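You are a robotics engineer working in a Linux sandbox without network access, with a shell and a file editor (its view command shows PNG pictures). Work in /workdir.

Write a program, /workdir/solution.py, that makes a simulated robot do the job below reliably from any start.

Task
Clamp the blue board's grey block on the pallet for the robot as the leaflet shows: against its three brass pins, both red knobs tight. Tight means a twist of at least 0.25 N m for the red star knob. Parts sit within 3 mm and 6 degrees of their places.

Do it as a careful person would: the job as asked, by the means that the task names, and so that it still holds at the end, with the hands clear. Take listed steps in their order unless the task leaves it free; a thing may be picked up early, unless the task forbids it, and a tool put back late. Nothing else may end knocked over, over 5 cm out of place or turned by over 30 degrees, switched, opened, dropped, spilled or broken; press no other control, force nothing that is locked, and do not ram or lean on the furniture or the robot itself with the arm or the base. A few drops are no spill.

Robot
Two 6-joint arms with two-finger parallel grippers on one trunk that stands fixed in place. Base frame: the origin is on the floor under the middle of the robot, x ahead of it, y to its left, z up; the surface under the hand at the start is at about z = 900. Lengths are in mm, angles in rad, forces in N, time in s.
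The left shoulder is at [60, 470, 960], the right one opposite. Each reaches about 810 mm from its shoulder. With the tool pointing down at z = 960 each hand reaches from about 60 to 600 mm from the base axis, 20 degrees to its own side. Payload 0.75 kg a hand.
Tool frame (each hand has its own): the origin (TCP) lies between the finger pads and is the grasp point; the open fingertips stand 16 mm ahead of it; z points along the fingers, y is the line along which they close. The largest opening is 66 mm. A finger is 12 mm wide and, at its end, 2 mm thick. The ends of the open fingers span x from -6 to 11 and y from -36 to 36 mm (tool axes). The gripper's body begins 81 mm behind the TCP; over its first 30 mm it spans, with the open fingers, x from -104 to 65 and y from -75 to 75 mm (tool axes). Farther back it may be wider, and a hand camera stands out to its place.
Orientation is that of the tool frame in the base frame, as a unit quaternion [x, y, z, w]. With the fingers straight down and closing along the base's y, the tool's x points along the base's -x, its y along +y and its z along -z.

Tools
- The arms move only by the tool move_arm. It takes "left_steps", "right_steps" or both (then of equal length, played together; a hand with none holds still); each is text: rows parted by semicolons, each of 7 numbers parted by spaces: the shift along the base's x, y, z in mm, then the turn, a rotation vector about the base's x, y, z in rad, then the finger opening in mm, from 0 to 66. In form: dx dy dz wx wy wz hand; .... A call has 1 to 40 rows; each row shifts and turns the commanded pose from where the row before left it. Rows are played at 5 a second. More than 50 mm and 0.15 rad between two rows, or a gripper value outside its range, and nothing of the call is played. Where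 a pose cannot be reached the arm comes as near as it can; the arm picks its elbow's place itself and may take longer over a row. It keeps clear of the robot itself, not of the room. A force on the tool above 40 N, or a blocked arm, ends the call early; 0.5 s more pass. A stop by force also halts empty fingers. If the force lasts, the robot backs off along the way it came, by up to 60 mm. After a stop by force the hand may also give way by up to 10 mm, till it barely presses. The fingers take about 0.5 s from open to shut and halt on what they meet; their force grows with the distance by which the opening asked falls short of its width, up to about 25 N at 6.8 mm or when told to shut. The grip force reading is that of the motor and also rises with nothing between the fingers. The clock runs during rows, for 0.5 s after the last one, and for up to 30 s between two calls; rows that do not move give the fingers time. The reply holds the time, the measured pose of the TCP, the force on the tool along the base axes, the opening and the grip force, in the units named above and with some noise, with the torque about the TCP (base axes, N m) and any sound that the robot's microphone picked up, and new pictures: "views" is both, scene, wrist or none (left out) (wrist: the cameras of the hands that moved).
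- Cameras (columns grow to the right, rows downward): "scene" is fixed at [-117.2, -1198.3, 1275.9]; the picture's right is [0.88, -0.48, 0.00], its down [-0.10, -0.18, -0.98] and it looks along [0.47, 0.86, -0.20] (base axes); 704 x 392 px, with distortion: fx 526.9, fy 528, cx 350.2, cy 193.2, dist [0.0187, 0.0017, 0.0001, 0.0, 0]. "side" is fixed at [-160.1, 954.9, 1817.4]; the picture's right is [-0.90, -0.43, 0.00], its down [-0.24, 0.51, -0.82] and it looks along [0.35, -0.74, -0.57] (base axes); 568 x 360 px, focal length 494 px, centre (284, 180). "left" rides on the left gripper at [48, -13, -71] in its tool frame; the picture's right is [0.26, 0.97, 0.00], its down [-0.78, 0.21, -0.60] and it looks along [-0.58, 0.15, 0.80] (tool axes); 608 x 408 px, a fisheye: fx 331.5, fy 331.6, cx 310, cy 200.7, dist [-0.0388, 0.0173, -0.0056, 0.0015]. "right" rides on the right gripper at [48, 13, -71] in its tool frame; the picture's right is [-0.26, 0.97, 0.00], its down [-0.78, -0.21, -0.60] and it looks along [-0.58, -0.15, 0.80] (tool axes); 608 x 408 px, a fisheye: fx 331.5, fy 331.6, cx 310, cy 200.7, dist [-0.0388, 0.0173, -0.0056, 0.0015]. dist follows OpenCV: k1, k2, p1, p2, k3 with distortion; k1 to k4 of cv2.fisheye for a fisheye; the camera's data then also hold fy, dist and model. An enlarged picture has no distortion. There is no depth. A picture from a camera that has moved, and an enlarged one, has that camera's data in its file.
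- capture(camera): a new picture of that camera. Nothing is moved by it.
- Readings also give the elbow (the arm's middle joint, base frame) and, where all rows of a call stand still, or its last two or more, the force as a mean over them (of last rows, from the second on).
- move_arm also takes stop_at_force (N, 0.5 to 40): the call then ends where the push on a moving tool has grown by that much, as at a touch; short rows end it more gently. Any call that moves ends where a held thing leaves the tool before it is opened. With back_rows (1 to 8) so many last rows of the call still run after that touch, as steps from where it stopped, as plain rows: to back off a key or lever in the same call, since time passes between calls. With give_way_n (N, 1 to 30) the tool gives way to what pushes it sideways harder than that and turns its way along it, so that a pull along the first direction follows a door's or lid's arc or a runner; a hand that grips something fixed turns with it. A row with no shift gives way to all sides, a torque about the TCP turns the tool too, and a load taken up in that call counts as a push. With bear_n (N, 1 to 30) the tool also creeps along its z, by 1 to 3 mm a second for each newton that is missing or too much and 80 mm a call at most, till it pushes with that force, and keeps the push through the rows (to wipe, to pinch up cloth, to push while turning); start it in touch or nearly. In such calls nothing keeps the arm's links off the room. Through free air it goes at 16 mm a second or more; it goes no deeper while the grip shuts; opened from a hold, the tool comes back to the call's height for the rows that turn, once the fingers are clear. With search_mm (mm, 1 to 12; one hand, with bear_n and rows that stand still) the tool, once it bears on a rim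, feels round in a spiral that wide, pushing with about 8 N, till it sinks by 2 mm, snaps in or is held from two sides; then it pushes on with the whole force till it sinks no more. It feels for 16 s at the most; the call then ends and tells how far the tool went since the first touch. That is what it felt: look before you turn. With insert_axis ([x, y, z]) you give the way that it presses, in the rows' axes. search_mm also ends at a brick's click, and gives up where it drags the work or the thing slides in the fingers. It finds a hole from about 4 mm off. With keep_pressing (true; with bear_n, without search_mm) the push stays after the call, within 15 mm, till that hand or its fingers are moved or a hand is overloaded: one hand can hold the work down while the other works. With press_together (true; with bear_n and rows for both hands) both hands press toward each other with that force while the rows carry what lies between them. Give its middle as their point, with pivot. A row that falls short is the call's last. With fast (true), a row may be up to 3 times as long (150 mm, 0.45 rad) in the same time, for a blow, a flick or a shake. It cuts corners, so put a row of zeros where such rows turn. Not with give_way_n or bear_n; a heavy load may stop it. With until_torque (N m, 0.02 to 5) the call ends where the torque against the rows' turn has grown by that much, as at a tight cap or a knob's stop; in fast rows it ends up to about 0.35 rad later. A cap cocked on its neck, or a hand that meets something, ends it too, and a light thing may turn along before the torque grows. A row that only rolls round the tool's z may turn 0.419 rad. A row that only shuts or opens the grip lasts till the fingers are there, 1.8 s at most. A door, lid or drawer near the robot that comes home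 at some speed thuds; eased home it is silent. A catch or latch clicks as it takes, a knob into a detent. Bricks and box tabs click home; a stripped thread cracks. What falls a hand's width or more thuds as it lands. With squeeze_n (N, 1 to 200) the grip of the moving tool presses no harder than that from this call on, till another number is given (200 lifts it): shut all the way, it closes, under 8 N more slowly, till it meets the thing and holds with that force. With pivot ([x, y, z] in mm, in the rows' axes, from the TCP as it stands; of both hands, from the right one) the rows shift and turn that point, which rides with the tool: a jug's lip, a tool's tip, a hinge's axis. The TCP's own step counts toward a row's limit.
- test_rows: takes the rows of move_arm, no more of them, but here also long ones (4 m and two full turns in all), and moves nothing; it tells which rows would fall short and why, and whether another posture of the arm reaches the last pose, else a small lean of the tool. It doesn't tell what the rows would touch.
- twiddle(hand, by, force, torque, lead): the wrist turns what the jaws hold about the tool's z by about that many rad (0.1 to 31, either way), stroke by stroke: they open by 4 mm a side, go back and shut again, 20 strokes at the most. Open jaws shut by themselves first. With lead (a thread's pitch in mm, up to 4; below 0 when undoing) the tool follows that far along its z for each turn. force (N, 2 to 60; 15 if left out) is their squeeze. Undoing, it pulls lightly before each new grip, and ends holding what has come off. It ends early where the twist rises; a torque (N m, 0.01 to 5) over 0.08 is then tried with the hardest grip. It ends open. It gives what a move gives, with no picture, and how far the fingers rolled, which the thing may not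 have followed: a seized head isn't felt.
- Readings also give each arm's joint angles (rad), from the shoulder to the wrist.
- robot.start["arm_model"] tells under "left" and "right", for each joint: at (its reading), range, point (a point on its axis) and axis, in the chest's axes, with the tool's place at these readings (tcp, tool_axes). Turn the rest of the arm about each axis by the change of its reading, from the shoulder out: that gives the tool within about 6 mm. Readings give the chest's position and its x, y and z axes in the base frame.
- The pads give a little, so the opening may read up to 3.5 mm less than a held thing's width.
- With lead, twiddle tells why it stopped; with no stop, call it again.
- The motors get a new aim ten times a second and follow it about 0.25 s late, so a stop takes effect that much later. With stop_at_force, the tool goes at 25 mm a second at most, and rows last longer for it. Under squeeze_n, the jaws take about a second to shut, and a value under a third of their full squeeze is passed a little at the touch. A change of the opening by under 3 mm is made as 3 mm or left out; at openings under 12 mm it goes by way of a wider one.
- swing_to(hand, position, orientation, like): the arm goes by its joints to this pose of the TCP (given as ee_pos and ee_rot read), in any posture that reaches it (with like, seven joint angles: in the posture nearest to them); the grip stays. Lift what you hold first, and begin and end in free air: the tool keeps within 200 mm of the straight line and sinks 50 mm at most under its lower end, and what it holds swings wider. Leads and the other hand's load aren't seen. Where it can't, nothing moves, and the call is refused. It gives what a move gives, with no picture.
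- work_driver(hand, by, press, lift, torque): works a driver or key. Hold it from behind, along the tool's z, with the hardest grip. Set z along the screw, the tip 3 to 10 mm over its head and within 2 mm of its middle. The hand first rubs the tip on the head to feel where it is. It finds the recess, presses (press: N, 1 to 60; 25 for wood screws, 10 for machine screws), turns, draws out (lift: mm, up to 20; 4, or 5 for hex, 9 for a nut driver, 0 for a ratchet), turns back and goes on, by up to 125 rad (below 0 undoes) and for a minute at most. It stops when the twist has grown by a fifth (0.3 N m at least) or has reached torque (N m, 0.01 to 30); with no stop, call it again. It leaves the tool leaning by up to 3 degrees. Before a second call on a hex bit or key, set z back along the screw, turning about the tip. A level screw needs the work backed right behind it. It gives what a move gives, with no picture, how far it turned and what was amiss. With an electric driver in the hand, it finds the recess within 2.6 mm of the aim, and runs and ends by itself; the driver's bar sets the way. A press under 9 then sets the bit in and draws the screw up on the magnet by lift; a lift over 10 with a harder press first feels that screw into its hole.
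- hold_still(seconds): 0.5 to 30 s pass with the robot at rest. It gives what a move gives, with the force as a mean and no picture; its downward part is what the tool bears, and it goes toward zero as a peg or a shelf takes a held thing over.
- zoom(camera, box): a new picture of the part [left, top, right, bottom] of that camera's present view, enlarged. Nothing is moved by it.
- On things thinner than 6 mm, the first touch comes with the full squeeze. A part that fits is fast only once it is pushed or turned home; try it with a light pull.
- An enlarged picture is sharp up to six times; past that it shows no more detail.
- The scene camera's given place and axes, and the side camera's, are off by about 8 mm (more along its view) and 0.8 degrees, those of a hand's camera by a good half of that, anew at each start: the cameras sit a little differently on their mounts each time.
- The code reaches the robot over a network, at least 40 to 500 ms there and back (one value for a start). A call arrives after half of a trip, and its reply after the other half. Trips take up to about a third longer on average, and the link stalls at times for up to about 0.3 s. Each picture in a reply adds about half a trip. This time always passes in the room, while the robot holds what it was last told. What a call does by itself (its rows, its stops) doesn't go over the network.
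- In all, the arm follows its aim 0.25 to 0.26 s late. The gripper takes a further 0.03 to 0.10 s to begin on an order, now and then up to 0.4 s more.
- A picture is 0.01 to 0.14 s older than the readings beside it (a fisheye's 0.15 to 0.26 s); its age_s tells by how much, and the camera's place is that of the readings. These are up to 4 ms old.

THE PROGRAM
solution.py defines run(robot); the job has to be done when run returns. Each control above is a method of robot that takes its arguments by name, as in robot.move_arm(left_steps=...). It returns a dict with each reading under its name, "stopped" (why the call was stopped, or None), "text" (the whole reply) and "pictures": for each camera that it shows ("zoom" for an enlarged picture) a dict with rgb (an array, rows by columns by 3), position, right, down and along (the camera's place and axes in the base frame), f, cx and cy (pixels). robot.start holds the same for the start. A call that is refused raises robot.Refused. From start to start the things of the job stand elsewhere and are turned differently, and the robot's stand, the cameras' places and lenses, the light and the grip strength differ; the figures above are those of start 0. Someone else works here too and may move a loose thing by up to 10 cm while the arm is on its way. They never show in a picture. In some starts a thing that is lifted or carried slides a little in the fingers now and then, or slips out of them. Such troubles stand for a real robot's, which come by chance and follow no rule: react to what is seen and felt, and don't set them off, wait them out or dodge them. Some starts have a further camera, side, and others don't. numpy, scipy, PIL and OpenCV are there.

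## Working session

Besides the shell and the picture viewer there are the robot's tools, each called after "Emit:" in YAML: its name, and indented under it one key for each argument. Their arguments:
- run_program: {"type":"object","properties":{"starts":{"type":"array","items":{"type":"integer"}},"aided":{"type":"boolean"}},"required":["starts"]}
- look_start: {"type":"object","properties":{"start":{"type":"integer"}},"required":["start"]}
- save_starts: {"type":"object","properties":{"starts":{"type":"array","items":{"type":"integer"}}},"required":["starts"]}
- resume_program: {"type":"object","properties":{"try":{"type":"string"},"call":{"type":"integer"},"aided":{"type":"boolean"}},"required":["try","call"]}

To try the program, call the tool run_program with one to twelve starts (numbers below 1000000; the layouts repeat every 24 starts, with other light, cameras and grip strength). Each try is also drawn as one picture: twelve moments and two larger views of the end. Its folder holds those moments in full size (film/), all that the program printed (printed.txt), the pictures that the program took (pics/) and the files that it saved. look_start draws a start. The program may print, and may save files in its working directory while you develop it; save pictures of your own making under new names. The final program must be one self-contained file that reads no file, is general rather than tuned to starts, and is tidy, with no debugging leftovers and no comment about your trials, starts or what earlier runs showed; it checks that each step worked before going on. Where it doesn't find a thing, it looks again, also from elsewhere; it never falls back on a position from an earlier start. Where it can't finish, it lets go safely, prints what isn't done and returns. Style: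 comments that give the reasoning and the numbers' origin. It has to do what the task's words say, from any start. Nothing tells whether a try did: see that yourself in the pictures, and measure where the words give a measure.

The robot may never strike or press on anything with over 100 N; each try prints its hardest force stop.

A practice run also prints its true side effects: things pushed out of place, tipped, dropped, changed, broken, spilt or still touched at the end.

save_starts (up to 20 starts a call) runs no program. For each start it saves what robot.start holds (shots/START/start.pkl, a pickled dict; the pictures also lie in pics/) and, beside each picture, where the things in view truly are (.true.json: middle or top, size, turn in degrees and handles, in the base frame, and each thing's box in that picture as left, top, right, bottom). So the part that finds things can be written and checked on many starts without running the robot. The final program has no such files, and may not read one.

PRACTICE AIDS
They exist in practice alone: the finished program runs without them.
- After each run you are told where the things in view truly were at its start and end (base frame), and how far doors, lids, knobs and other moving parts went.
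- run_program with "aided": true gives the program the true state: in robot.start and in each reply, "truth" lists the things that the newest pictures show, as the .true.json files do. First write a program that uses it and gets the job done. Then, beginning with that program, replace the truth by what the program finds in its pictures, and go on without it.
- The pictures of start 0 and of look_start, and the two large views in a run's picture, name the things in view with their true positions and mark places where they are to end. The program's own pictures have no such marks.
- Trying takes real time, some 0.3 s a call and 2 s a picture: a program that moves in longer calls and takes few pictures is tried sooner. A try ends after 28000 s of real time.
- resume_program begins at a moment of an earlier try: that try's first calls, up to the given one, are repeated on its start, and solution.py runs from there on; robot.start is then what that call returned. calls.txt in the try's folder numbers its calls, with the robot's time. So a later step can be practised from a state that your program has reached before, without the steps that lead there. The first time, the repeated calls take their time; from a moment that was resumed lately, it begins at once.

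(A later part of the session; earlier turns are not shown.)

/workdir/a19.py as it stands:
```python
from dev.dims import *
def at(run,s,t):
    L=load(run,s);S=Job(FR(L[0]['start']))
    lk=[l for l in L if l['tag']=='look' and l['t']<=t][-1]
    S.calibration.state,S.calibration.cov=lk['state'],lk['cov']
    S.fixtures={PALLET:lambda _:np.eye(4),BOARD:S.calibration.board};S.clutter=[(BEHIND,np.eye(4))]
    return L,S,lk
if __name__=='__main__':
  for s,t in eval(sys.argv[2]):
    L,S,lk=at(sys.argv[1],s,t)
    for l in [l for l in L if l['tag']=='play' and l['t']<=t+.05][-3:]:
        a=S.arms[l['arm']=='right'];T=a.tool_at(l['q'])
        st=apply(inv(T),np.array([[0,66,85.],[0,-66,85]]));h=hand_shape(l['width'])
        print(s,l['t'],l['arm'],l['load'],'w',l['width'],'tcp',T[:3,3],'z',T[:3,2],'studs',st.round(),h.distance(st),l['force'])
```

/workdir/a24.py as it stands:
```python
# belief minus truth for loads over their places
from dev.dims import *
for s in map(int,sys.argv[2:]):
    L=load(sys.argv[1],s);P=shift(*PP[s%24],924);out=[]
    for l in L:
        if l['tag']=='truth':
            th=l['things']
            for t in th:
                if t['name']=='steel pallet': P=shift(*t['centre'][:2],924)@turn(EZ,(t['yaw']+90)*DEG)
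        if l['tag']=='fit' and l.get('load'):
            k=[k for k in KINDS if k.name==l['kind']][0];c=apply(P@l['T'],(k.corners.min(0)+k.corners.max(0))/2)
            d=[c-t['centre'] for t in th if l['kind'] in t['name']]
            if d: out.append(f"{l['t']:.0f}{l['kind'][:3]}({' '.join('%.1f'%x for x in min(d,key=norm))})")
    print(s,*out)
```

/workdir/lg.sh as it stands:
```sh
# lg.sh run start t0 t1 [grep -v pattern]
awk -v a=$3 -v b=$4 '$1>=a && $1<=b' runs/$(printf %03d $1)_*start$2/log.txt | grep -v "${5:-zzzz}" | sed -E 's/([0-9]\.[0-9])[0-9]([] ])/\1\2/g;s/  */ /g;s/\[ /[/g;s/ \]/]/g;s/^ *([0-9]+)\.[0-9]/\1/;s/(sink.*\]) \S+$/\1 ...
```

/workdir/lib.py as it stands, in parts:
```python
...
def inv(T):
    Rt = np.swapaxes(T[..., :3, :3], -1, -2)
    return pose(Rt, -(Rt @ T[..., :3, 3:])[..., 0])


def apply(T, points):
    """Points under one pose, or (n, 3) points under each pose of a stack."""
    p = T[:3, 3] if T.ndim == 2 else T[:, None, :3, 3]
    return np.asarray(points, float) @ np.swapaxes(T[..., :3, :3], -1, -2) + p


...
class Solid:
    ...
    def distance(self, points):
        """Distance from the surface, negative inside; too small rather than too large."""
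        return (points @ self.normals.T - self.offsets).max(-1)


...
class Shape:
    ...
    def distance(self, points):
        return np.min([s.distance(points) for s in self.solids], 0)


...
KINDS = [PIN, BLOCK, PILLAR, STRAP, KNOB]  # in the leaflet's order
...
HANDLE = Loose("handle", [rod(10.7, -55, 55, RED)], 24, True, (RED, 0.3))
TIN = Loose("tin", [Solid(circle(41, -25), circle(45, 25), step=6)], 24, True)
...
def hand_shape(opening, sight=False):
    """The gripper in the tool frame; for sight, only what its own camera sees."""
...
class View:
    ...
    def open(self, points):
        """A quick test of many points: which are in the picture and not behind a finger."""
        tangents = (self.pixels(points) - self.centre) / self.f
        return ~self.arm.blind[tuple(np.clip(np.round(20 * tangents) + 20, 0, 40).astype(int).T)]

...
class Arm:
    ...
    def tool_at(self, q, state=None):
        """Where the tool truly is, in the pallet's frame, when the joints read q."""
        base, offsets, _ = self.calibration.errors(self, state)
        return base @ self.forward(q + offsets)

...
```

```bash
cd /workdir; export OMP_NUM_THREADS=1 OPENBLAS_NUM_THREADS=1; cat > a30.py <<'E'
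from a19 import *
run,s,t0,t1=sys.argv[1],int(sys.argv[2]),float(sys.argv[3]),float(sys.argv[4])
L,S,lk=at(run,s,t0)
K={k.name:k for k in KINDS+[HANDLE,TIN]}
for l in L:
    if l['tag']=='look' and l['t']<=t1: S.calibration.state=l['state']
    if l['tag']=='play' and t0<=l['t']<=t1:
        a=S.arms[l['arm']=='right'];T=a.tool_at(l['q']);h=hand_shape(l['width'])
        d=sorted((h.distance(apply(inv(T)@P,K[n].points)).min().round(),n) for n,P in lk['parts'])[:2]
        print(round(l['t'],1),l['arm'][0],len(l['steps']),'w',l['width'],'tcp',T[:3,3].round(),'z',T[:3,2],'q',l['q'],'lag',((l['aim']-l['q'])*1000).round(),[(float(x),n) for x,n in d])
E
python3 a30.py 15 1 230 256; python3 a30.py 15 5 356 400
```

```text
230.6 r 3 w 14.6 tcp [-130. -209.   19.] z [ 0.02  0.05 -1.  ] q [ 0.96  0.59  1.22 -0.03  1.31  1.98] lag [ -9.   9.   3.  15.  -2. -13.] [(-0.0, 'block'), (1.0, 'pin')]
232.1 r 3 w 14.6 tcp [-130. -209.   19.] z [ 0.02  0.05 -1.  ] q [ 0.95  0.59  1.23 -0.03  1.3   1.99] lag [ -8.  -5.   4.  16. -11. -10.] [(-0.0, 'block'), (1.0, 'pin')]
233.3 r 0 w 27.6 tcp [-130. -209.   17.] z [ 0.02  0.05 -1.  ] q [ 0.96  0.59  1.23 -0.03  1.29  1.99] lag [ -8.  -4.  -4.  16.  -4. -10.] [(-1.0, 'block'), (7.0, 'pin')]
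235.1 r 5 w 27.6 tcp [-131. -211.   56.] z [ 0.01  0.04 -1.  ] q [ 0.95  0.57  1.13 -0.03  1.44  1.98] lag [ -8. -26.  -6.  16. -12. -10.] [(3.0, 'pin'), (19.0, 'block')]
236.3 r 2 w 27.6 tcp [-130. -209.   62.] z [ 0.02  0.06 -1.  ] q [ 0.95  0.56  1.13 -0.03  1.43  1.98] lag [ -6. -23. -10.  13.  -8.  -8.] [(5.0, 'pin'), (22.0, 'block')]
237.5 r 0 w 65.7 tcp [-130. -209.   64.] z [ 0.02  0.06 -1.  ] q [ 0.95  0.56  1.13 -0.03  1.43  1.98] lag [ -6. -22.  -7.  13. -12.  -8.] [(23.0, 'block'), (23.0, 'pin')]
242.5 r 15 w 65.7 tcp [-171. -587.  243.] z [ 0.06  0.06 -1.  ] q [-0.02 -0.2   1.41  0.02  1.9  -0.02] lag [13.  2. -6. -8. -4.  8.] [(217.0, 'knob'), (219.0, 'strap')]
248.2 l 23 w 65.4 tcp [-143. -210.   80.] z [-0.13 -0.51 -0.85] q [-1.05  0.9   0.59 -0.35  1.23  0.82] lag [ -6.   9.  31.  33. -25.  28.] [(11.0, 'pillar'), (15.0, 'pin')]
251.6 l 7 w 65.7 tcp [-196. -149.   43.] z [ 0.15 -0.15 -0.98] q [-1.25  0.73  0.94  0.15  1.25  0.23] lag [ -9. -14.  -6.  28.  -8. -20.] [(17.0, 'pillar'), (44.0, 'pin')]
255.2 l 10 w 65.7 tcp [-166. -152.   39.] z [-0.13 -0.16 -0.98] q [-1.1   0.88  0.68 -0.15  1.46  1.47] lag [ -2. -10.  22.   4. -51.   3.] [(9.0, 'pin'), (10.0, 'pillar')]
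356.7 l 3 w 14.6 tcp [23. 26. 20.] z [ 0.08 -0.15 -0.98] q [-0.63  0.75  0.97 -0.05  1.29 -2.66] lag [  9.  -5.   1. -17. -19.  14.] [(-0.0, 'pin'), (80.0, 'pillar')]
358.1 l 3 w 14.6 tcp [23. 26. 22.] z [ 0.08 -0.15 -0.99] q [-0.63  0.75  0.96 -0.05  1.29 -2.66] lag [ 10. -15.   1. -26. -30.  20.] [(-0.0, 'pin'), (80.0, 'pillar')]
359.2 l 0 w 27.5 tcp [23. 24. 22.] z [ 0.08 -0.16 -0.98] q [-0.63  0.75  0.96 -0.05  1.29 -2.66] lag [ 10. -17.   3. -20. -28.  18.] [(7.0, 'pin'), (80.0, 'pillar')]
361.0 l 5 w 27.5 tcp [24. 24. 68.] z [ 0.09 -0.16 -0.98] q [-0.63  0.74  0.83 -0.05  1.43 -2.67] lag [ 11. -24.  -1. -22. -20.  15.] [(5.0, 'pin'), (99.0, 'pillar')]
362.1 l 0 w 65.5 tcp [25. 25. 70.] z [ 0.09 -0.16 -0.98] q [-0.63  0.74  0.82 -0.05  1.43 -2.66] lag [ 11. -25.   7. -26. -25.  12.] [(21.0, 'pin'), (100.0, 'pillar')]
372.2 l 25 w 65.5 tcp [-130. -254.   64.] z [ 0.46 -0.4  -0.79] q [-1.25  0.99  0.54  0.39  1.07 -0.61] lag [ -4.  27. -42.  12.  21.   2.] [(10.0, 'block'), (14.0, 'pillar')]
378.2 l 22 w 65.5 tcp [-169.  352.  245.] z [ 0.01 -0.02 -1.  ] q [ 0.02 -0.15  1.36 -0.    1.94  0.02] lag [-21.   4.   5.  16. -13. -13.] [(265.0, 'pin'), (421.0, 'pillar')]
382.3 r 15 w 66.0 tcp [ -26. -354.   61.] z [ 0.46 -0.23 -0.86] q [ 0.81  0.4   1.47 -0.64  1.18 -0.52] lag [ 13.   1.  -1. -26. -12.  33.] [(15.0, 'knob'), (21.0, 'strap')]
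386.1 r 11 w 66.0 tcp [   6. -372.   64.] z [-0.47  0.1  -0.88] q [ 0.41  0.93  0.58  0.22  2.06 -0.42] lag [  3.  -1. -12.  -8.  -3.  -4.] [(15.0, 'knob'), (28.0, 'knob')]
390.1 r 13 w 66.0 tcp [-173. -584.  246.] z [ 0.05  0.09 -1.  ] q [ 0.   -0.19  1.4   0.01  1.91 -0.  ] lag [ -1.  -7.  -2. -14.  -8.  -1.] [(219.0, 'knob'), (224.0, 'strap')]
395.6 l 22 w 65.5 tcp [-143. -258.   41.] z [ 0.48 -0.38 -0.8 ] q [-1.28  1.01  0.57  0.44  1.06 -0.64] lag [ -4.  23. -46.  16.  18.  -6.] [(15.0, 'pillar'), (15.0, 'pin')]
396.8 l 1 w 27.5 tcp [-137. -258.   37.] z [ 0.49 -0.38 -0.78] q [-1.27  1.01  0.6   0.47  1.02 -0.67] lag [  0.  -8. -38.  11.  19.  -4.] [(1.0, 'pin'), (12.0, 'pillar')]
397.6 l 1 w 27.5 tcp [-133. -255.   36.] z [ 0.49 -0.38 -0.79] q [-1.27  1.01  0.6   0.46  1.02 -0.67] lag [ -2.   6. -44.  17.  24. -10.] [(6.0, 'pin'), (8.0, 'pillar')]
398.3 l 1 w 27.5 tcp [-133. -255.   26.] z [ 0.5  -0.38 -0.78] q [-1.27  1.01  0.63  0.48  0.99 -0.7 ] lag [ -1.   3. -38.  18.  18.  -6.] [(6.0, 'pin'), (8.0, 'pillar')]
399.1 l 1 w 27.5 tcp [-131. -255.   25.] z [ 0.5  -0.38 -0.78] q [-1.27  1.    0.65  0.49  0.97 -0.71] lag [ -1.   7. -36.  11.  18.  -4.] [(5.0, 'pin'), (8.0, 'pillar')]
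399.8 l 1 w 27.5 tcp [-131. -254.   21.] z [ 0.5  -0.37 -0.78] q [-1.27  1.    0.66  0.5   0.97 -0.72] lag [  0.   3. -36.   6.  13.  -1.] [(5.0, 'pin'), (6.0, 'pillar')]
```

```bash
cd /workdir; export OMP_NUM_THREADS=1 OPENBLAS_NUM_THREADS=1; ./lg.sh 15 0 344 440 | head -90
```

```text
344 reg 37 pallet False 384 0.8 [1.0 0.1 -0.1 -0.0 0.1 0.1]
344 reg 37 board False 74 0.9 [-0.2 -0.5 0.2 0.0 0.0 -0.0]
348 reg 38 pallet False 381 0.8 [0.2 0.8 0.1 -0.0 -0.0 0.0]
348 reg 38 board False 77 0.5 [-0.1 0.0 -0.0 0. -0. -0.0]
353 reg 39 pallet False 416 0.8 [-0.1 -0.1 -0.8 -0.0 0.0 0.0]
353 search pin 2815 3 0.70@[25. -22. 12.] 0.35@[-54. 0. 7.] 0.33@[25. -22. 12.] 0.30@[-54. 13. 7.]
353 plan pin [-140.0 -225.7 7.9] -> [0. -102. 12.] None cost 12.5 10
353 MOVE pin right 15.1 28.00
360 reg 40 board False 144 0.9 [0.1 0.0 0.5 0.2 0.0 -0.0]
360 refit [40] pin 101 0.7 [1.4 -0.2 -0.2 -0.2 -0.1 0.]
362 s 22.0 [-1.6 -1.7 30.6 0.5 -0.3 0.1] 2.1 [0.7 0.8 2.7]
363 s 19.9 [-1.4 -1.1 10.3 -0.1 0.2 0.0] 1.6 [0.6 -0.1 1.8]
364 s 6.7 [-0.0 -0.7 3.0 0.0 -0.1 -0.1] 1.5 [0.1 0.8 1.9]
364 s 1.9 [0.0 0.0 1.5 0.1 -0.1 0.0] 0.6 [1. 1.7 1.5]
366 shut 14.8 2.8 24.80
369 lifted 14.8 [0.8 -0.1 28.8] -4.11
376 reg 41 pallet False 116 0.8 [0.2 -1.1 -0.0 -0.1 0.1 0.0]
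376 load 42 pin 110 0.4 0.4 [0.0 -0.0 -0.0 0.0 0.8 -0.0]
379 s 0.0 [0.0 -1.9 -5.5 -2.9 1.5 -0.7] -2.9 [6.9 5.5 0.4]
379 s -3.6 [-0.9 -1.2 -3.6 -0.9 0.3 -0.4] -2.2 [5.9 5.5 0.9]
380 s -2.4 [-1.2 -1.1 -3.5 -0.7 0.5 -0.2] -2.4 [-0.2 0.3 -2.4]
381 s -2.3 [-0.6 -1.1 -0.7 -0.7 0.5 0.1] -2.4 [-0.7 -1. -2.9]
382 s -0.4 [-1. -0.6 -0.0 -0.4 0.5 0.1] -1.4 [-2. -1.9 -2.5]
383 s -0.0 [0.5 0.5 0.4 -0.1 0.1 0.1] -2.2 [2.2 2.2 -1.]
384 s 0.2 [0.7 0.5 0.8 -0.0 0.1 0.0] -1.8 [1.7 2.5 -0.7]
385 s 0.5 [1.4 0.2 1.4 0.1 0.1 0.0] -2.5 [5.5 5.1 0.4]
386 s 0.9 [1.6 0.3 1.2 0.1 0.0 -0.0] -3.5 [6.2 5.3 -0.3]
386 s 0.8 [-1.3 -2.0 -0.5 -0.3 0.8 0.0] -1.5 [-0.8 -1.1 -2.1]
387 s -0.3 [-1.2 -2.0 -0.1 -0.4 0.7 0.0] -1.5 [-0.8 -1. -2.]
388 s -0.0 [1.6 1.1 0.7 0.0 -0.1 -0.2] -2.6 [3.7 1.3 -1.2]
389 s 0.5 [1.1 1.2 0.9 -0.0 -0.2 0.1] -1.3 [2.3 1.3 -0.3]
390 s 0.6 [0.7 1.3 1.0 0. -0.2 0.2] -2.6 [5.5 4.7 0.2]
391 s 0.7 [-0.9 -0.2 -1.6 -0.3 0.2 0.1] -3.6 [6.9 5.8 -0.1]
392 s -1.0 [-1.0 -0.3 -1.5 -0.3 0.2 -0.0] -3.6 [2. 2.3 -2.5]
393 s 3.0 [-0.9 -0.3 17.2 -0.3 0.2 -0.0] -2.1 [2.3 2.5 -0.8]
393 s 3.0 [-0.1 0.3 15.5 0.0 -0.0 0.0] -2.9 [6.2 4.5 0.]
394 s 3.0 [1.0 0.3 14.6 0.3 -0.0 0.0] -2.5 [5.6 4.6 0.2]
396 bear 5 [-0.0 -0.8 11.5 -0.1 -0.0 0.3] -1.6 [0. 1.7 -1.2]
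397 bear 8 [-0.7 -2.7 11.4 -0.8 -0.2 0.6] 2.2 [3.1 3. 3.9]
399 eased [-1.3 -3.3 12.1 -0.9 0.0 0.6] -2.9 [2.6 2.4 -1.6]
399 PECK [-1.3 -3.3 12.1]
401 s 0.0 [-2.1 -0.1 4.8 -0.2 -0.0 0.6] -1.4 [1.3 1.3 -0.7]
402 s 3.1 [1.4 0.8 5.5 0.2 -0.6 -0.1] -1.3 [5.3 4.9 1.6]
403 s 3.6 [0.0 -0.5 -0.5 -0.1 -0.4 -0.1] -1.9 [4.6 4.2 0.5]
404 s 3.0 [0.6 -0.6 14.3 0.2 -0.4 -0.4] -3.1 [6.1 4.8 -0.2]
404 s 3.0 [0.1 0.0 12.5 0.5 -0.3 -0.3] -1.6 [5.8 4.8 1.2]
405 s 3.0 [-1.1 -0.8 10.7 0.6 -0.1 -0.3] -0.4 [4.9 4.3 2.]
406 s 3.0 [-1.1 -0.8 10.5 0.8 -0.4 -0.3] 1.3 [3.7 3. 3.1]
407 s 3.0 [-1.1 -0.7 10.5 1.1 -0.7 -0.2] -0.5 [4.4 4. 1.7]
409 bear 5 [-1.4 -1.4 7.3 0.9 -0.8 0.1] -2.6 [6.1 6.2 0.6]
410 bear 8 [-1.7 -2.4 6.1 0.9 -1.0 0.3] 4.3 [7.1 7. 8.]
412 bear 8 [-1.8 -2.8 5.7 0.9 -1.5 0.6] 2.9 [7.3 8.3 7.]
413 eased [-1.9 -2.6 5.7 1.1 -1.6 0.5] -3.5 [8.2 7.1 0.5]
413 PECK [-0.9 -3.6 5.7]
415 s 0.0 [1.7 -3.6 8.6 1.0 -1.0 0.3] 0.2 [-5.1 -4.4 -2.5]
416 s 0.0 [0.9 -1.5 9.1 0.7 -0.5 -0.3] 0.8 [-5. -4.1 -1.8]
417 s 5.9 [0.2 -0.5 4.8 0.2 -0.1 0.0] -0.0 [-2.8 -1.9 -1.4]
418 s 3.1 [-0.1 -0.1 4.2 0.1 -0.1 0.0] -0.5 [-2.7 -2. -1.9]
419 s 2.7 [1.1 0.7 4.4 0.3 -0.4 0.0] 1.0 [-0.5 -0.8 0.7]
420 s 2.9 [0.7 0.3 -0.1 0.2 -0.3 -0.0] -1.6 [2.7 2.7 -0.2]
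421 s 3.0 [1.2 0.5 16.6 0.3 -0.5 -0.1] 0.0 [2.1 1.4 1.]
422 s 3.0 [0.9 0.2 13.6 0.1 -0.5 -0.1] -0.0 [3.3 1.3 1.2]
422 s 3.0 [0.8 0.1 12.9 0.4 -0.4 -0.3] 6.8 [4. 1.7 8.4]
424 bear 5 [1.2 0.1 12.8 0.2 -0.8 -0.1] 8.7 [0.7 1.1 9.2]
425 bear 8 [1.2 -0.6 12.6 -0.2 -1.3 0.0] 12.3 [2.8 2.2 13.7]
427 eased [1.0 -0.9 12.8 -0.3 -1.4 -0.0] 4.0 [0.2 -1.5 3.7]
427 PECK [0.0 0.0 12.8]
431 reg 43 pallet False 125 0.8 [-0.0 0.0 -0.0 0.0 0.0 -0.]
431 load 44 pin 111 0.3 0.4 [-0.1 0.1 -0.8 -0.1 -12.2 0.0]
435 reg 45 pallet False 186 0.7 [0.1 -0.0 0.4 -0.0 -0.0 0.0]
435 load 46 pin 112 0.5 [-0.0 -0.0 0.2 -0.0 0.1 0.1]
437 s 0.0 [0.9 0.3 -1.8 -0.5 0.8 0.1] 0.7 [-6.5 -6. -2.5]
438 s -1.1 [-0.0 -0.3 -15.1 -1.1 1.1 0.1] -3.4 [9.9 7. 0.7]
439 s -9.8 [-0.4 -0.3 -17.4 -1.1 0.8 0.1] -3.3 [5.9 6.7 -0.3]
```

```bash
cd /workdir; export OMP_NUM_THREADS=1 OPENBLAS_NUM_THREADS=1; python3 a19.py 15 "[(0,397.9),(0,412.9),(5,298.9),(5,323.9)]"; ./lg.sh 15 0 440 640 "sink\|reg " | head -70; python3 a24.py 15 0 5
```

```text
0 394.8 right pin w 14.8 tcp [   1.13 -101.29   39.02] z [ 0.07  0.27 -0.96] studs [[-168.   45.    1.]
 [ -45.   10.  -35.]] [91.65 16.23] [5.6 4.6 0.2]
0 396.3 right pin w 14.8 tcp [   0.05 -102.1    35.95] z [ 0.07  0.26 -0.96] studs [[-170.   43.   -3.]
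 [ -47.    9.  -38.]] [87.52 17.84] [ 0.   1.7 -1.2]
0 397.8 right pin w 14.8 tcp [  -0.69 -103.5    35.81] z [ 0.07  0.25 -0.97] studs [[-172.   41.   -5.]
 [ -48.    8.  -38.]] [85.78 19.  ] [3.1 3.  3.9]
0 409.0 right pin w 14.8 tcp [  -0.84 -104.41   31.7 ] z [ 0.08  0.28 -0.96] studs [[-173.   43.   -4.]
 [ -51.    9.  -40.]] [87.47 22.21] [6.1 6.2 0.6]
0 410.5 right pin w 14.8 tcp [  -1.35 -105.4    30.53] z [ 0.09  0.28 -0.96] studs [[-175.   41.   -4.]
 [ -53.    8.  -41.]] [86.86 23.72] [7.1 7.  8. ]
0 412.0 right pin w 14.8 tcp [  -1.66 -105.88   30.09] z [ 0.09  0.28 -0.96] studs [[-176.   40.   -4.]
 [ -54.    7.  -41.]] [86.82 24.52] [7.3 8.3 7. ]
5 295.7 left pin w 14.6 tcp [-1.16 52.85 24.71] z [ 0.02 -0.46 -0.89] studs [[ 16.  -3. -60.]
 [133.  -8.   1.]] [10.18 66.88] [ 3.8 -4.5  5.6]
5 297.1 left pin w 14.6 tcp [-1.44 52.78 23.27] z [ 0.03 -0.44 -0.9 ] studs [[ 15.  -4. -61.]
 [133. -11.  -3.]] [ 9.17 65.36] [ 3.5 -5.8  5.4]
5 298.4 left pin w 14.6 tcp [-1.73 52.52 23.03] z [ 0.04 -0.43 -0.9 ] studs [[ 14.  -5. -62.]
 [133. -15.  -5.]] [ 8.19 64.76] [ 2.7 -5.5  7.8]
5 321.1 left pin w 14.6 tcp [-1.31 56.02 28.3 ] z [ 0.03 -0.48 -0.87] studs [[ 19.  -3. -54.]
 [134.  -2.   9.]] [10.3  75.45] [ 3.3 -4.1  2.7]
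5 322.6 left pin w 14.6 tcp [-1.54 57.01 26.42] z [ 0.04 -0.46 -0.89] studs [[ 19.  -4. -56.]
 [136.  -5.   5.]] [ 9.14 70.54] [ 2.5 -4.9  7.6]
5 323.9 left pin w 14.6 tcp [-1.74 56.94 26.27] z [ 0.05 -0.44 -0.9 ] studs [[ 18.  -5. -57.]
 [136.  -8.   2.]] [ 8.3  68.01] [ 2.3 -5.3  8.5]
451 SETBACK the right hand met something on its way down
459 load 48 pin 91 0.4 0.4 [-0.0 -0.0 -0.0 0.7 -1.5 -0.0]
475 SETBACK the right hand met something on its way down
484 load 50 pin 107 0.5 [-0.2 -0.0 0.1 0.4 -3.3 0.1]
504 bear 5 [0.2 -0.1 -0.1 0.9 -1.6 -0.2] 4.0 [2.8 3.1 5.6]
505 eased [0.1 -0.1 -0.0 0.9 -1.6 -0.2] -0.5 [2.9 2.9 1.]
505 put pin [0.1 -0.1 -0.0 0.9 -1.6 -0.2]
511 refit [51] pin 100 0.7 [0.0 0.5 -0.4 0.0 -0.1 -0.]
511 plan pin [-18.6 -230.8 7.3] -> [0. -102. 12.] None cost 13.3 10
511 MOVE pin right 14.8 28.00
519 refit [52] pin 101 0.7 [-0.8 -0.8 -0.0 -0.0 0.3 0.]
525 shut 14.8 3.4 24.60
528 lifted 14.8 [0.4 -0.3 30.0] -3.04
535 load 54 pin 111 0.4 0.4 [-0.0 -0.0 -0.7 -0.4 0.6 0.0]
554 bear 5 [-0.2 -0.3 0.0 -0.0 -0.7 -0.3] -0.8 [5. 7.4 2.2]
555 eased [-0.1 -0.5 0.0 0.1 -0.8 -0.5] -5.5 [9.1 8.5 -1.1]
555 put pin [-0.1 -0.5 0.0 0.1 -0.8 -0.5]
561 refit [55] pin 101 0.5 [0.2 0.1 -0.5 -0.1 -0.3 0.]
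561 plan pin [0.2 -101.9 11.4] -> [25.4 22. 12.] 1 cost 10.9 10
561 MOVE pin left 45.1 28.00
573 refit [56] pin 52 0.5 [-0.1 -0.3 0.3 -0.6 -0.1 -0.]
581 shut 14.5 1.1 25.00
584 lifted 14.5 [-0.5 0.6 27.9] -1.46
587 STOPPED left stopped in row 6 (left hand): the held thing left the tool; the commanded pose is now the measured one
587 SETBACK the left arm was stopped on its way: stopped in row 6 (left hand): the held thing left the tool; the commanded pose is now the measured on
587 SETBACK a pin is not in the fingers
613 search pin 3159 3 0.46@[15. -192. -16.] 0.38@[3. -188. -16.] 0.27@[-59. -2. 7.] 0.26@[-55. -16. 7.]
613 plan pin [14.8 -192.3 -15.5] -> [14.8 -192.3 -15.5] None cost inf 2
613 SETBACK no pin lies so that it can be gripped
0 265pin(0.3 -0.5 0.0) 314pin(-0.0 0.1 -0.5) 377pin(1.2 0.8 -0.1) 432pin(0.7 0.3 -0.1) 436pin(0.9 0.3 -0.5) 459pin(-0.3 0.7 -0.7) 485pin(0.7 -0.0 -0.3) 535pin(-0.3 0.3 -0.5)
5 285pin(-0.5 0.2 -0.1) 332pin(-0.6 -0.3 -0.1) 338pin(-0.6 0.2 -0.5) 409pin(0.4 -1.3 1.0) 465pin(0.5 1.6 -0.6) 542blo(0.1 0.3 -0.8) 580blo(-0.7 0.6 -0.5)
```

```bash
cd /workdir; sed -n '/def lower/,/def swing/p' src_v13/70_job.py; sed -n '/def play/,/def follow/p' src_v13/40_arm.py; ./lg.sh 15 5 284 300; cat puts.py
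```

```text
    def lower(self, arm, T, entry):
        """Lower the load to T till it bears there, stirring where it catches; tell whether it did."""
        part = arm.load
        seat = shift(z=apply(T, part.kind.corners)[:, 2].min() - T[2, 3]) @ T
        foot = part.held @ inv(T) @ seat
        if part.kind is BLOCK and norm(T[:2, 3]) < 1:
            # Down past the pins with 2.5 mm to spare, then lightly against them.
            for height in 32, 8:
                arm.reach(shift(-2.5, -2.5, height) @ seat, foot, 1, 3)
            seat, entry = shift(0.7, 0.7) @ seat, -np.inf
            for _ in range(2):
                arm.sink(seat, foot, 0)
        else:
            arm.reach(shift(z=entry + 4.5) @ seat, foot, 0.6, 2)
        free, height, circles = arm.push, gap(seat, arm.tool @ foot)[2], [1.5, 2.5, 3.5, 4.5]
        for _ in range(30):
            # Once it has entered, the hole steers it.
            height = arm.sink(seat, foot, 3, 0.6 * (height > entry - 4))[2]
            self.holds(arm, T)
            if arm.push < free + 6:
                continue
            if height < 3 or not circles:
                break
            angles = np.arange(11) * np.pi / 4
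            radii = circles.pop(0) * np.r_[0.5, np.ones(9), 0]
            arm.jog(foot, np.c_[radii * np.cos(angles), radii * np.sin(angles), np.zeros((11, 4))])
            say("      STIR", gap(seat, arm.tool @ foot)[:3], arm.push)  #DBG
        say("   put", part.kind.name, gap(seat, arm.tool @ foot) * [1, 1, 1, 57, 57, 57], arm.push - free)  #DBG
        return abs(height) < 3.5, free

    @staticmethod
    def ease(arm, free):
        """Take back the push on the load, so that the hand does not sink when it opens."""
        for _ in range(4):
            if arm.push > free + 3:
                arm.jog(np.eye(4), [0, 0, 2.5, 0, 0, 0])

    @staticmethod
    def swing(arm, axis, angle, **options):
    def play(self, postures=(), rest=0, **options):
        """Go through postures, one a row, and rest for some rows; tell whether all were played.

        Friction holds the shoulder until its aim is STICK ahead, so its aim leads by that much.
        """
        path, leads = np.vstack([self.posture, *postures]), [self.lead]
        for change in np.diff(path[:, 1]):
            moves = abs(change) > 1e-9
            leads.append(moves * np.clip(leads[-1] + 8 * change, -self.STICK, self.STICK))
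        path[:, 1] += leads
        aims, steps = self.forward(path - self.SAG), []
        for twist in map(gap, aims, aims[1:]):
            parts = int(max(norm(twist[:3]) / 49, norm(twist[3:]) / 0.149)) + 1  # a row's limits
            steps += [twist / parts] * parts
        rows = [" ".join(f"{value:.5f}" for value in (*step, self.opening))
                for step in [*steps, *np.zeros((rest, 6))]]
        for first in range(0, len(rows), 40):
            text = ";".join(rows[first:first + 40])
            self.note(self.robot.move_arm(**{f"{self.name}_steps": text}, **options))
            if self.stopped:
                say("STOPPED", self.name, self.stopped)  #DBG
                break
        # The lead that is left shows best in the slope of the line from shoulder to wrist.
        self.lead = np.clip((path[-1] - self.posture)[1:3] @ [1, 0.5], -self.STICK, self.STICK)
        keep("play", arm=self.name, path=path, leads=leads, steps=steps, q=self.posture, force=self.force, torque=self.torque, width=self.width, load=self.load and self.load.kind.name, text=self.reply["text"] if "ound" in self.reply["text"] else "")  #DBG
        return not self.stopped

    def follow(self, postures, pace=30, rest=0, **options):
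284 reg 38 pallet False 140 0.8 [-0.9 0.3 -2.5 0.2 -0.1 -0.0]
284 load 39 pin 87 0.4 0.5 [-0.0 0.0 -0.4 0.1 0.1 -0.]
286 s 0.0 [-0.3 4.3 15.3 0.4 -0.8 0.9] 0.0 [-3.6 1.3 -1.6]
287 s 0.0 [-0.2 1.4 15.4 0.2 -0.0 0.4] 0.1 [-3.5 2.2 -1.6]
288 s 10.0 [1.7 -0.9 8.3 0.0 -0.1 -0.1] 0.7 [-0.1 0. 0.7]
289 s 5.4 [1.2 0.2 1.4 0.0 -0.2 0.2] -0.2 [2.2 -0.3 0.6]
290 s 0.9 [-0. 0.6 -0.6 0.0 -0.0 0.3] -1.4 [2.8 -1.4 -0.2]
290 s 3.0 [-0.1 -0.7 17.8 -0.4 -0.3 -0.4] 0.1 [2.6 -0.8 1.2]
291 s 3.0 [0.0 0.4 14.1 -0.2 -0.4 0.1] 0.4 [0.5 -1. 0.8]
292 s 3.0 [1.0 -0.3 12.1 -0.3 -0.7 0.5] 0.6 [1.4 0.1 1.1]
293 s 3.0 [0.7 -0.3 11.0 -0.4 -0.7 0.7] 7.4 [1.1 1.7 7.5]
294 bear 5 [-0.3 0.8 8.0 0.7 -1.6 -0.4] -0.6 [2.5 -3.2 0.7]
295 bear 8 [0.1 3.4 5.4 2.2 -2.7 -1.7] 3.5 [3.8 -4.5 5.6]
297 bear 8 [0.3 3.9 3.9 3.2 -3.6 -2.8] 3.2 [3.5 -5.8 5.4]
298 bear 8 [0.5 4.1 3.6 4.1 -4.7 -4.0] 5.9 [2.7 -5.5 7.8]
299 eased [0.6 3.9 3.4 4.1 -4.9 -4.3] -1.5 [2. -1.6 -0.6]
299 PECK [0.6 3.9 3.4]
import sys,re,glob
for s in sys.argv[2:]:
    o=[];n=0;st=[]
    for l in open(glob.glob(f'runs/{int(sys.argv[1]):03d}_*start{s}/log.txt')[0]):
        w=l.replace('[',' ').replace(']',' ').split()
        if w[1]=='load': n=0;st=[]
        if w[1]=='sink': n+=1
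        if w[1] in('STIR','PECK'): st.append('%.0f'%float(w[4]))
        if w[1]=='put': o.append(f"{float(w[0]):.0f}{w[2][:3]}:{n}({float(w[3]):.1f},{float(w[4]):.1f},{float(w[5]):.1f})"+('!'+','.join(st) if st else ''))
    print(s,*o)
```

```bash
cd /workdir; cat > desc.py <<'E'
import sys,re,glob
for s in sys.argv[2:]:
    seq=[];name=''
    for l in open(glob.glob(f'runs/{int(sys.argv[1]):03d}_*start{s}/log.txt')[0]):
        w=l.replace('[',' ').replace(']',' ').split()
        if w[1]=='MOVE': name=f"{w[2][:3]}{w[3][0]}{float(w[4]):.0f}"
        if w[1]=='load': seq=[]
        if w[1]=='sink' and w[2]=='3.00': seq.append(f"{float(w[5]):.0f}/{float(w[9]):.0f}")
        if w[1]=='bear': seq.append(f"b{float(w[5]):.0f}/{float(w[9]):.0f}")
        if w[1] in('put','PECK','STIR'):
            print(s,w[0].split('.')[0],name,*seq,w[1] if w[1]!='put' else 'rot%.1f'%max(abs(float(x)) for x in w[6:8]));seq=[]
E
python3 desc.py 15 1 3 5 11 | cut -c1-120; echo; python3 desc.py 13 0 2 | cut -c1-120 | head -32
```

```text
1 148 pinl37 19/0 17/-1 12/-1 11/-2 4/-1 4/-1 1/-1 -1/6 b-1/7 rot3.0
1 192 pinr52 20/-0 22/1 b12/2 b11/8 b3/4 b3/9 rot1.9
1 232 pinr0 16/-0 13/0 10/-0 7/-1 4/-1 2/-0 1/9 b1/8 rot2.2
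3 127 pinl23 12/0 6/1 3/1 1/1 0/9 b0/15 rot0.7
3 175 pinl31 15/-1 13/-1 11/1 9/0 4/0 3/-0 -0/5 b-0/7 rot2.4
3 217 pinr0 15/-1 14/-0 11/-1 9/-1 4/-1 2/-1 2/5 2/9 b2/8 b2/11 rot1.8
3 263 pinl30 15/-2 11/-2 9/-1 6/0 4/-0 2/-1 0/-0 b0/8 rot2.1
3 301 blor15 1/-5 -1/-2 b-1/6 rot0.8
3 431 pilr30 12/-1 10/2 6/1 4/-0 3/3 1/4 1/5 b1/7 rot2.5
3 469 pilr45 14/0 12/0 9/0 7/-1 2/2 1/7 1/8 b2/14 b1/16 rot5.2
3 522 pill29 13/-0 11/-1 9/-1 4/0 1/0 1/7 b1/9 rot1.7
3 570 strr52 27/-2 26/-4 22/-3 19/-4 17/-4 15/-4 13/-3 8/-4 7/-3 5/-5 0/-2 b0/-0 rot1.8
3 617 strr15 5/0 4/-1 -0/-1 b-1/3 b-1/10 rot0.8
3 662 strl8 21/-3 18/-3 15/-3 12/-4 9/-3 5/-4 2/-4 -0/-5 b-1/3 rot0.4
3 708 knor45 3/-1 3/-1 b-0/-2 b-0/2 rot1.1
5 299 pinl30 18/0 14/0 12/1 11/7 b8/-1 b5/4 b4/3 b4/6 PECK
5 313 pinl30 16/-2 14/-2 13/4 13/6 b13/8 b7/4 b6/6 PECK
5 325 pinl30 19/-1 17/-0 15/-1 12/2 12/6 b9/1 b7/6 b7/7 PECK
5 358 pinl30 18/-2 16/-3 16/-2 11/-2 10/-2 6/-3 3/-3 2/-2 -1/-0 b-0/-0 rot0.3
5 424 pinl38 16/-2 14/-2 12/0 9/0 6/-1 3/-0 3/3 2/4 2/4 b1/-1 rot4.6
5 479 pinr52 21/1 b13/2 b3/3 b3/6 rot2.0
5 550 blor15 5/-4 3/-5 -1/-1 b-1/1 rot0.7
11 196 pinl23 16/-0 14/-1 13/0 10/-1 7/1 3/-0 0/-1 b0/2 rot2.3
11 292 pinl52 14/-1 11/1 9/-1 6/-1 4/0 1/-1 -0/5 b0/5 rot3.0
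11 338 pinr0 17/-0 15/-1 13/6 9/-0 5/0 3/-0 0/6 b0/3 rot0.9
11 391 pinl45 20/-0 17/-0 13/-2 12/0 12/3 b12/2 b10/0 b8/1 b7/4 PECK
11 404 pinl45 17/-0 14/3 14/4 14/9 b14/6 b14/9 PECK
11 426 pinl45 18/-1 15/-0 13/6 b9/1 b7/5 b7/5 PECK
11 457 pinl45 18/0 15/0 12/1 10/2 7/-1 5/3 5/4 4/5 4/6 b4/7 b4/6 PECK
11 474 pinl45 15/-1 12/0 10/6 10/8 b8/1 b6/6 b5/9 PECK
11 490 pinl45 17/0 14/-1 12/1 8/5 8/9 b6/1 b5/6 b4/8 PECK
11 514 pinl45 14/-0 10/2 8/0 4/1 1/1 0/7 b0/12 rot0.2
11 550 pinl7 13/-1 10/-2 6/-2 3/-2 -0/1 b-0/2 rot0.7
11 589 blor0 3/-4 -0/3 b-0/1 rot0.4
11 702 pilr22 14/-2 13/-2 11/-1 11/3 11/4 b10/3 b10/6 PECK
11 724 pilr22 16/1 12/-0 10/4 10/7 b10/6 b10/9 PECK
11 735 pilr22 15/-0 10/1 10/2 10/7 b10/6 b10/11 PECK
11 750 pilr22 13/-2 12/-2 12/3 b12/2 b12/7 PECK
11 762 pilr22 12/-2 12/2 12/4 b12/3 b12/9 PECK
11 775 pilr22 13/-1 12/4 12/3 12/3 b12/4 b11/9 PECK
11 788 pilr22 14/2 13/6 b13/6 b13/10 PECK
11 806 pilr22 14/1 14/2 13/8 b13/5 b13/11 PECK
11 815 pilr22 13/0 13/2 13/8 b13/9 b12/11 PECK
11 834 pilr22 12/1 12/3 12/5 b12/6 b11/9 PECK
11 852 pilr22 11/1 11/4 11/6 b11/7 b10/13 b8/12 b6/10 b2/8 rot4.4
11 923 pilr30 13/0 10/0 6/0 4/0 2/1 1/4 1/5 1/4 b1/7 rot3.9
11 964 pilr18 13/0 10/-1 8/-0 4/-1 0/1 b-0/14 rot2.5
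11 1020 pill37 16/-2 13/-1 11/-1 8/-2 5/-0 1/-1 1/3 1/4 1/1 b1/3 rot4.9
11 1059 strr38 22/-1 21/-1 17/-2 13/-2 9/-2 5/-2 3/-2 0/-2 b-1/6 rot1.5
11 1131 strr1 3/-4 0/-4 b-1/-1 rot0.4
11 1171 strl15 20/-3 18/-5 14/-5 11/-3 9/-4 6/-5 3/-4 1/-5 -0/-2 b-1/1 rot2.0
11 1208 knor37 2/-1 -0/5 b-0/6 rot0.5
11 1598 knor0 2/-1 -0/3 b-0/6 rot0.4
11 1633 knol15 0/2 b0/3 rot0.8

0 421 pinr22 14/-1 14/-1 13/2 13/2 13/2 13/1 13/1 13/-1 13/1 13/1 13/1 13/-1 13/3 STIR
0 427 pinr22 12/3 12/0 13/1 13/4 STIR
0 433 pinr22 13/2 8/-0 9/1 7/1 7/1 1/0 -0/3 rot0.8
0 479 pinr30 21/-1 21/-2 17/-4 15/-1 13/3 9/-1 8/-1 6/-2 3/-2 2/1 2/4 2/4 2/3 2/4 2/4 2/5 2/2 2/4 2/4 2/5 3/4 3/9 rot12.
0 592 pinr38 20/-1 19/-3 14/-1 8/-3 7/-0 5/0 5/-1 -0/-0 -0/5 -0/3 -0/4 -0/2 -0/5 -0/6 -0/5 -0/5 -0/4 -0/5 -0/4 -0/4 -0/5
0 640 blor37 7/-4 4/-3 -0/-4 -0/-2 -1/-2 -0/-0 rot1.1
0 712 pilr15 12/-2 11/-1 7/-2 4/-2 2/-1 2/1 1/-0 0/2 0/3 0/3 0/4 0/1 0/2 1/3 1/2 1/3 1/0 0/2 0/2 0/1 1/0 1/4 1/2 1/3 1/3
0 777 pilr16 12/-3 9/-4 8/-2 8/-1 6/-3 3/-2 1/-1 1/1 1/1 1/2 1/1 1/0 1/2 1/0 1/1 1/1 1/0 1/-0 1/0 2/2 1/1 1/1 2/1 2/1 2/
0 898 strr29 24/-0 24/-1 24/-1 15/-3 13/-2 13/-1 9/-2 3/-2 1/-1 0/-0 -0/0 -1/5 rot0.2
0 944 strr1 5/-1 1/-3 -1/3 -1/8 rot1.1
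0 1003 strl15 26/-3 26/-3 21/-4 15/-4 11/-4 12/-2 8/-4 6/-3 6/-3 5/-4 -0/-4 -1/-1 -1/0 -1/-1 -1/0 -1/-1 -1/0 -1/-0 -1/1 
0 1076 knor30 4/-0 2/-1 1/0 -0/5 rot0.5
2 146 pinl8 17/-2 16/-3 10/-4 7/-3 6/-2 4/-3 4/-1 -0/-1 -0/3 -0/2 -0/3 rot0.7
2 184 pinl15 17/-0 15/1 11/-0 10/0 9/-0 4/-2 -0/3 -0/7 rot1.1
2 227 pinr7 17/-1 14/-1 11/-1 6/-2 3/-1 1/3 1/5 2/5 rot1.4
2 282 pinl15 16/-1 12/-1 7/-1 1/-3 0/1 -0/1 -0/0 -1/7 rot0.2
2 351 blol37 9/-3 7/-2 1/-2 0/3 0/1 0/4 rot0.8
2 435 pilr45 13/-1 14/0 12/1 10/1 6/-2 6/-0 6/0 2/1 2/5 rot0.7
2 484 pilr37 14/1 12/0 11/2 8/-0 7/-0 2/3 2/5 2/5 2/6 2/7 rot0.9
2 548 pill23 9/-2 7/-1 5/-1 2/-1 2/-0 1/6 rot0.2
2 611 strr22 5/-2 3/-1 3/-1 -0/1 -0/3 -0/3 -0/4 -1/2 -0/3 -1/2 -0/2 -0/2 -1/6 rot1.6
2 673 strl0 24/-4 21/-3 17/-4 11/-4 8/-4 8/-4 5/-3 1/-3 0/0 0/0 -0/0 -0/2 -0/0 -0/2 -0/2 -0/2 -0/0 -0/2 -0/0 -0/1 -0/1 0
2 713 strr1 1/-2 1/-2 -0/3 rot0.9
2 809 strl30 22/-3 18/-3 17/-3 17/-4 11/-5 5/-5 4/-3 4/-2 1/-4 -0/-2 -1/-3 -1/-2 -1/-3 -1/1 -1/1 -0/1 -0/-1 -0/0 0/1 0/-
2 852 knor22 5/-0 2/-2 0/2 0/2 1/1 1/2 1/2 1/1 1/2 0/6 rot0.5
2 907 knol7 4/-1 2/-2 -0/-6 0/-1 -0/-1 -0/3 -0/4 -0/1 -0/3 0/2 0/2 0/1 0/0 0/-1 0/-1 0/1 0/3 0/4 rot1.3
2 1151 knor0 5/-0 3/-0 1/3 1/5 1/5 1/5 1/4 1/3 1/2 1/3 1/5 1/8 rot1.0
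2 1202 knol30 1/-2 0/-7 0/-1 0/-2 0/-2 0/-1 0/-0 -0/-1 0/-0 0/1 0/1 0/-0 1/2 2/0 2/6 rot1.3
2 1223 knol30 0/-2 0/-2 0/0 0/4 rot0.2
```

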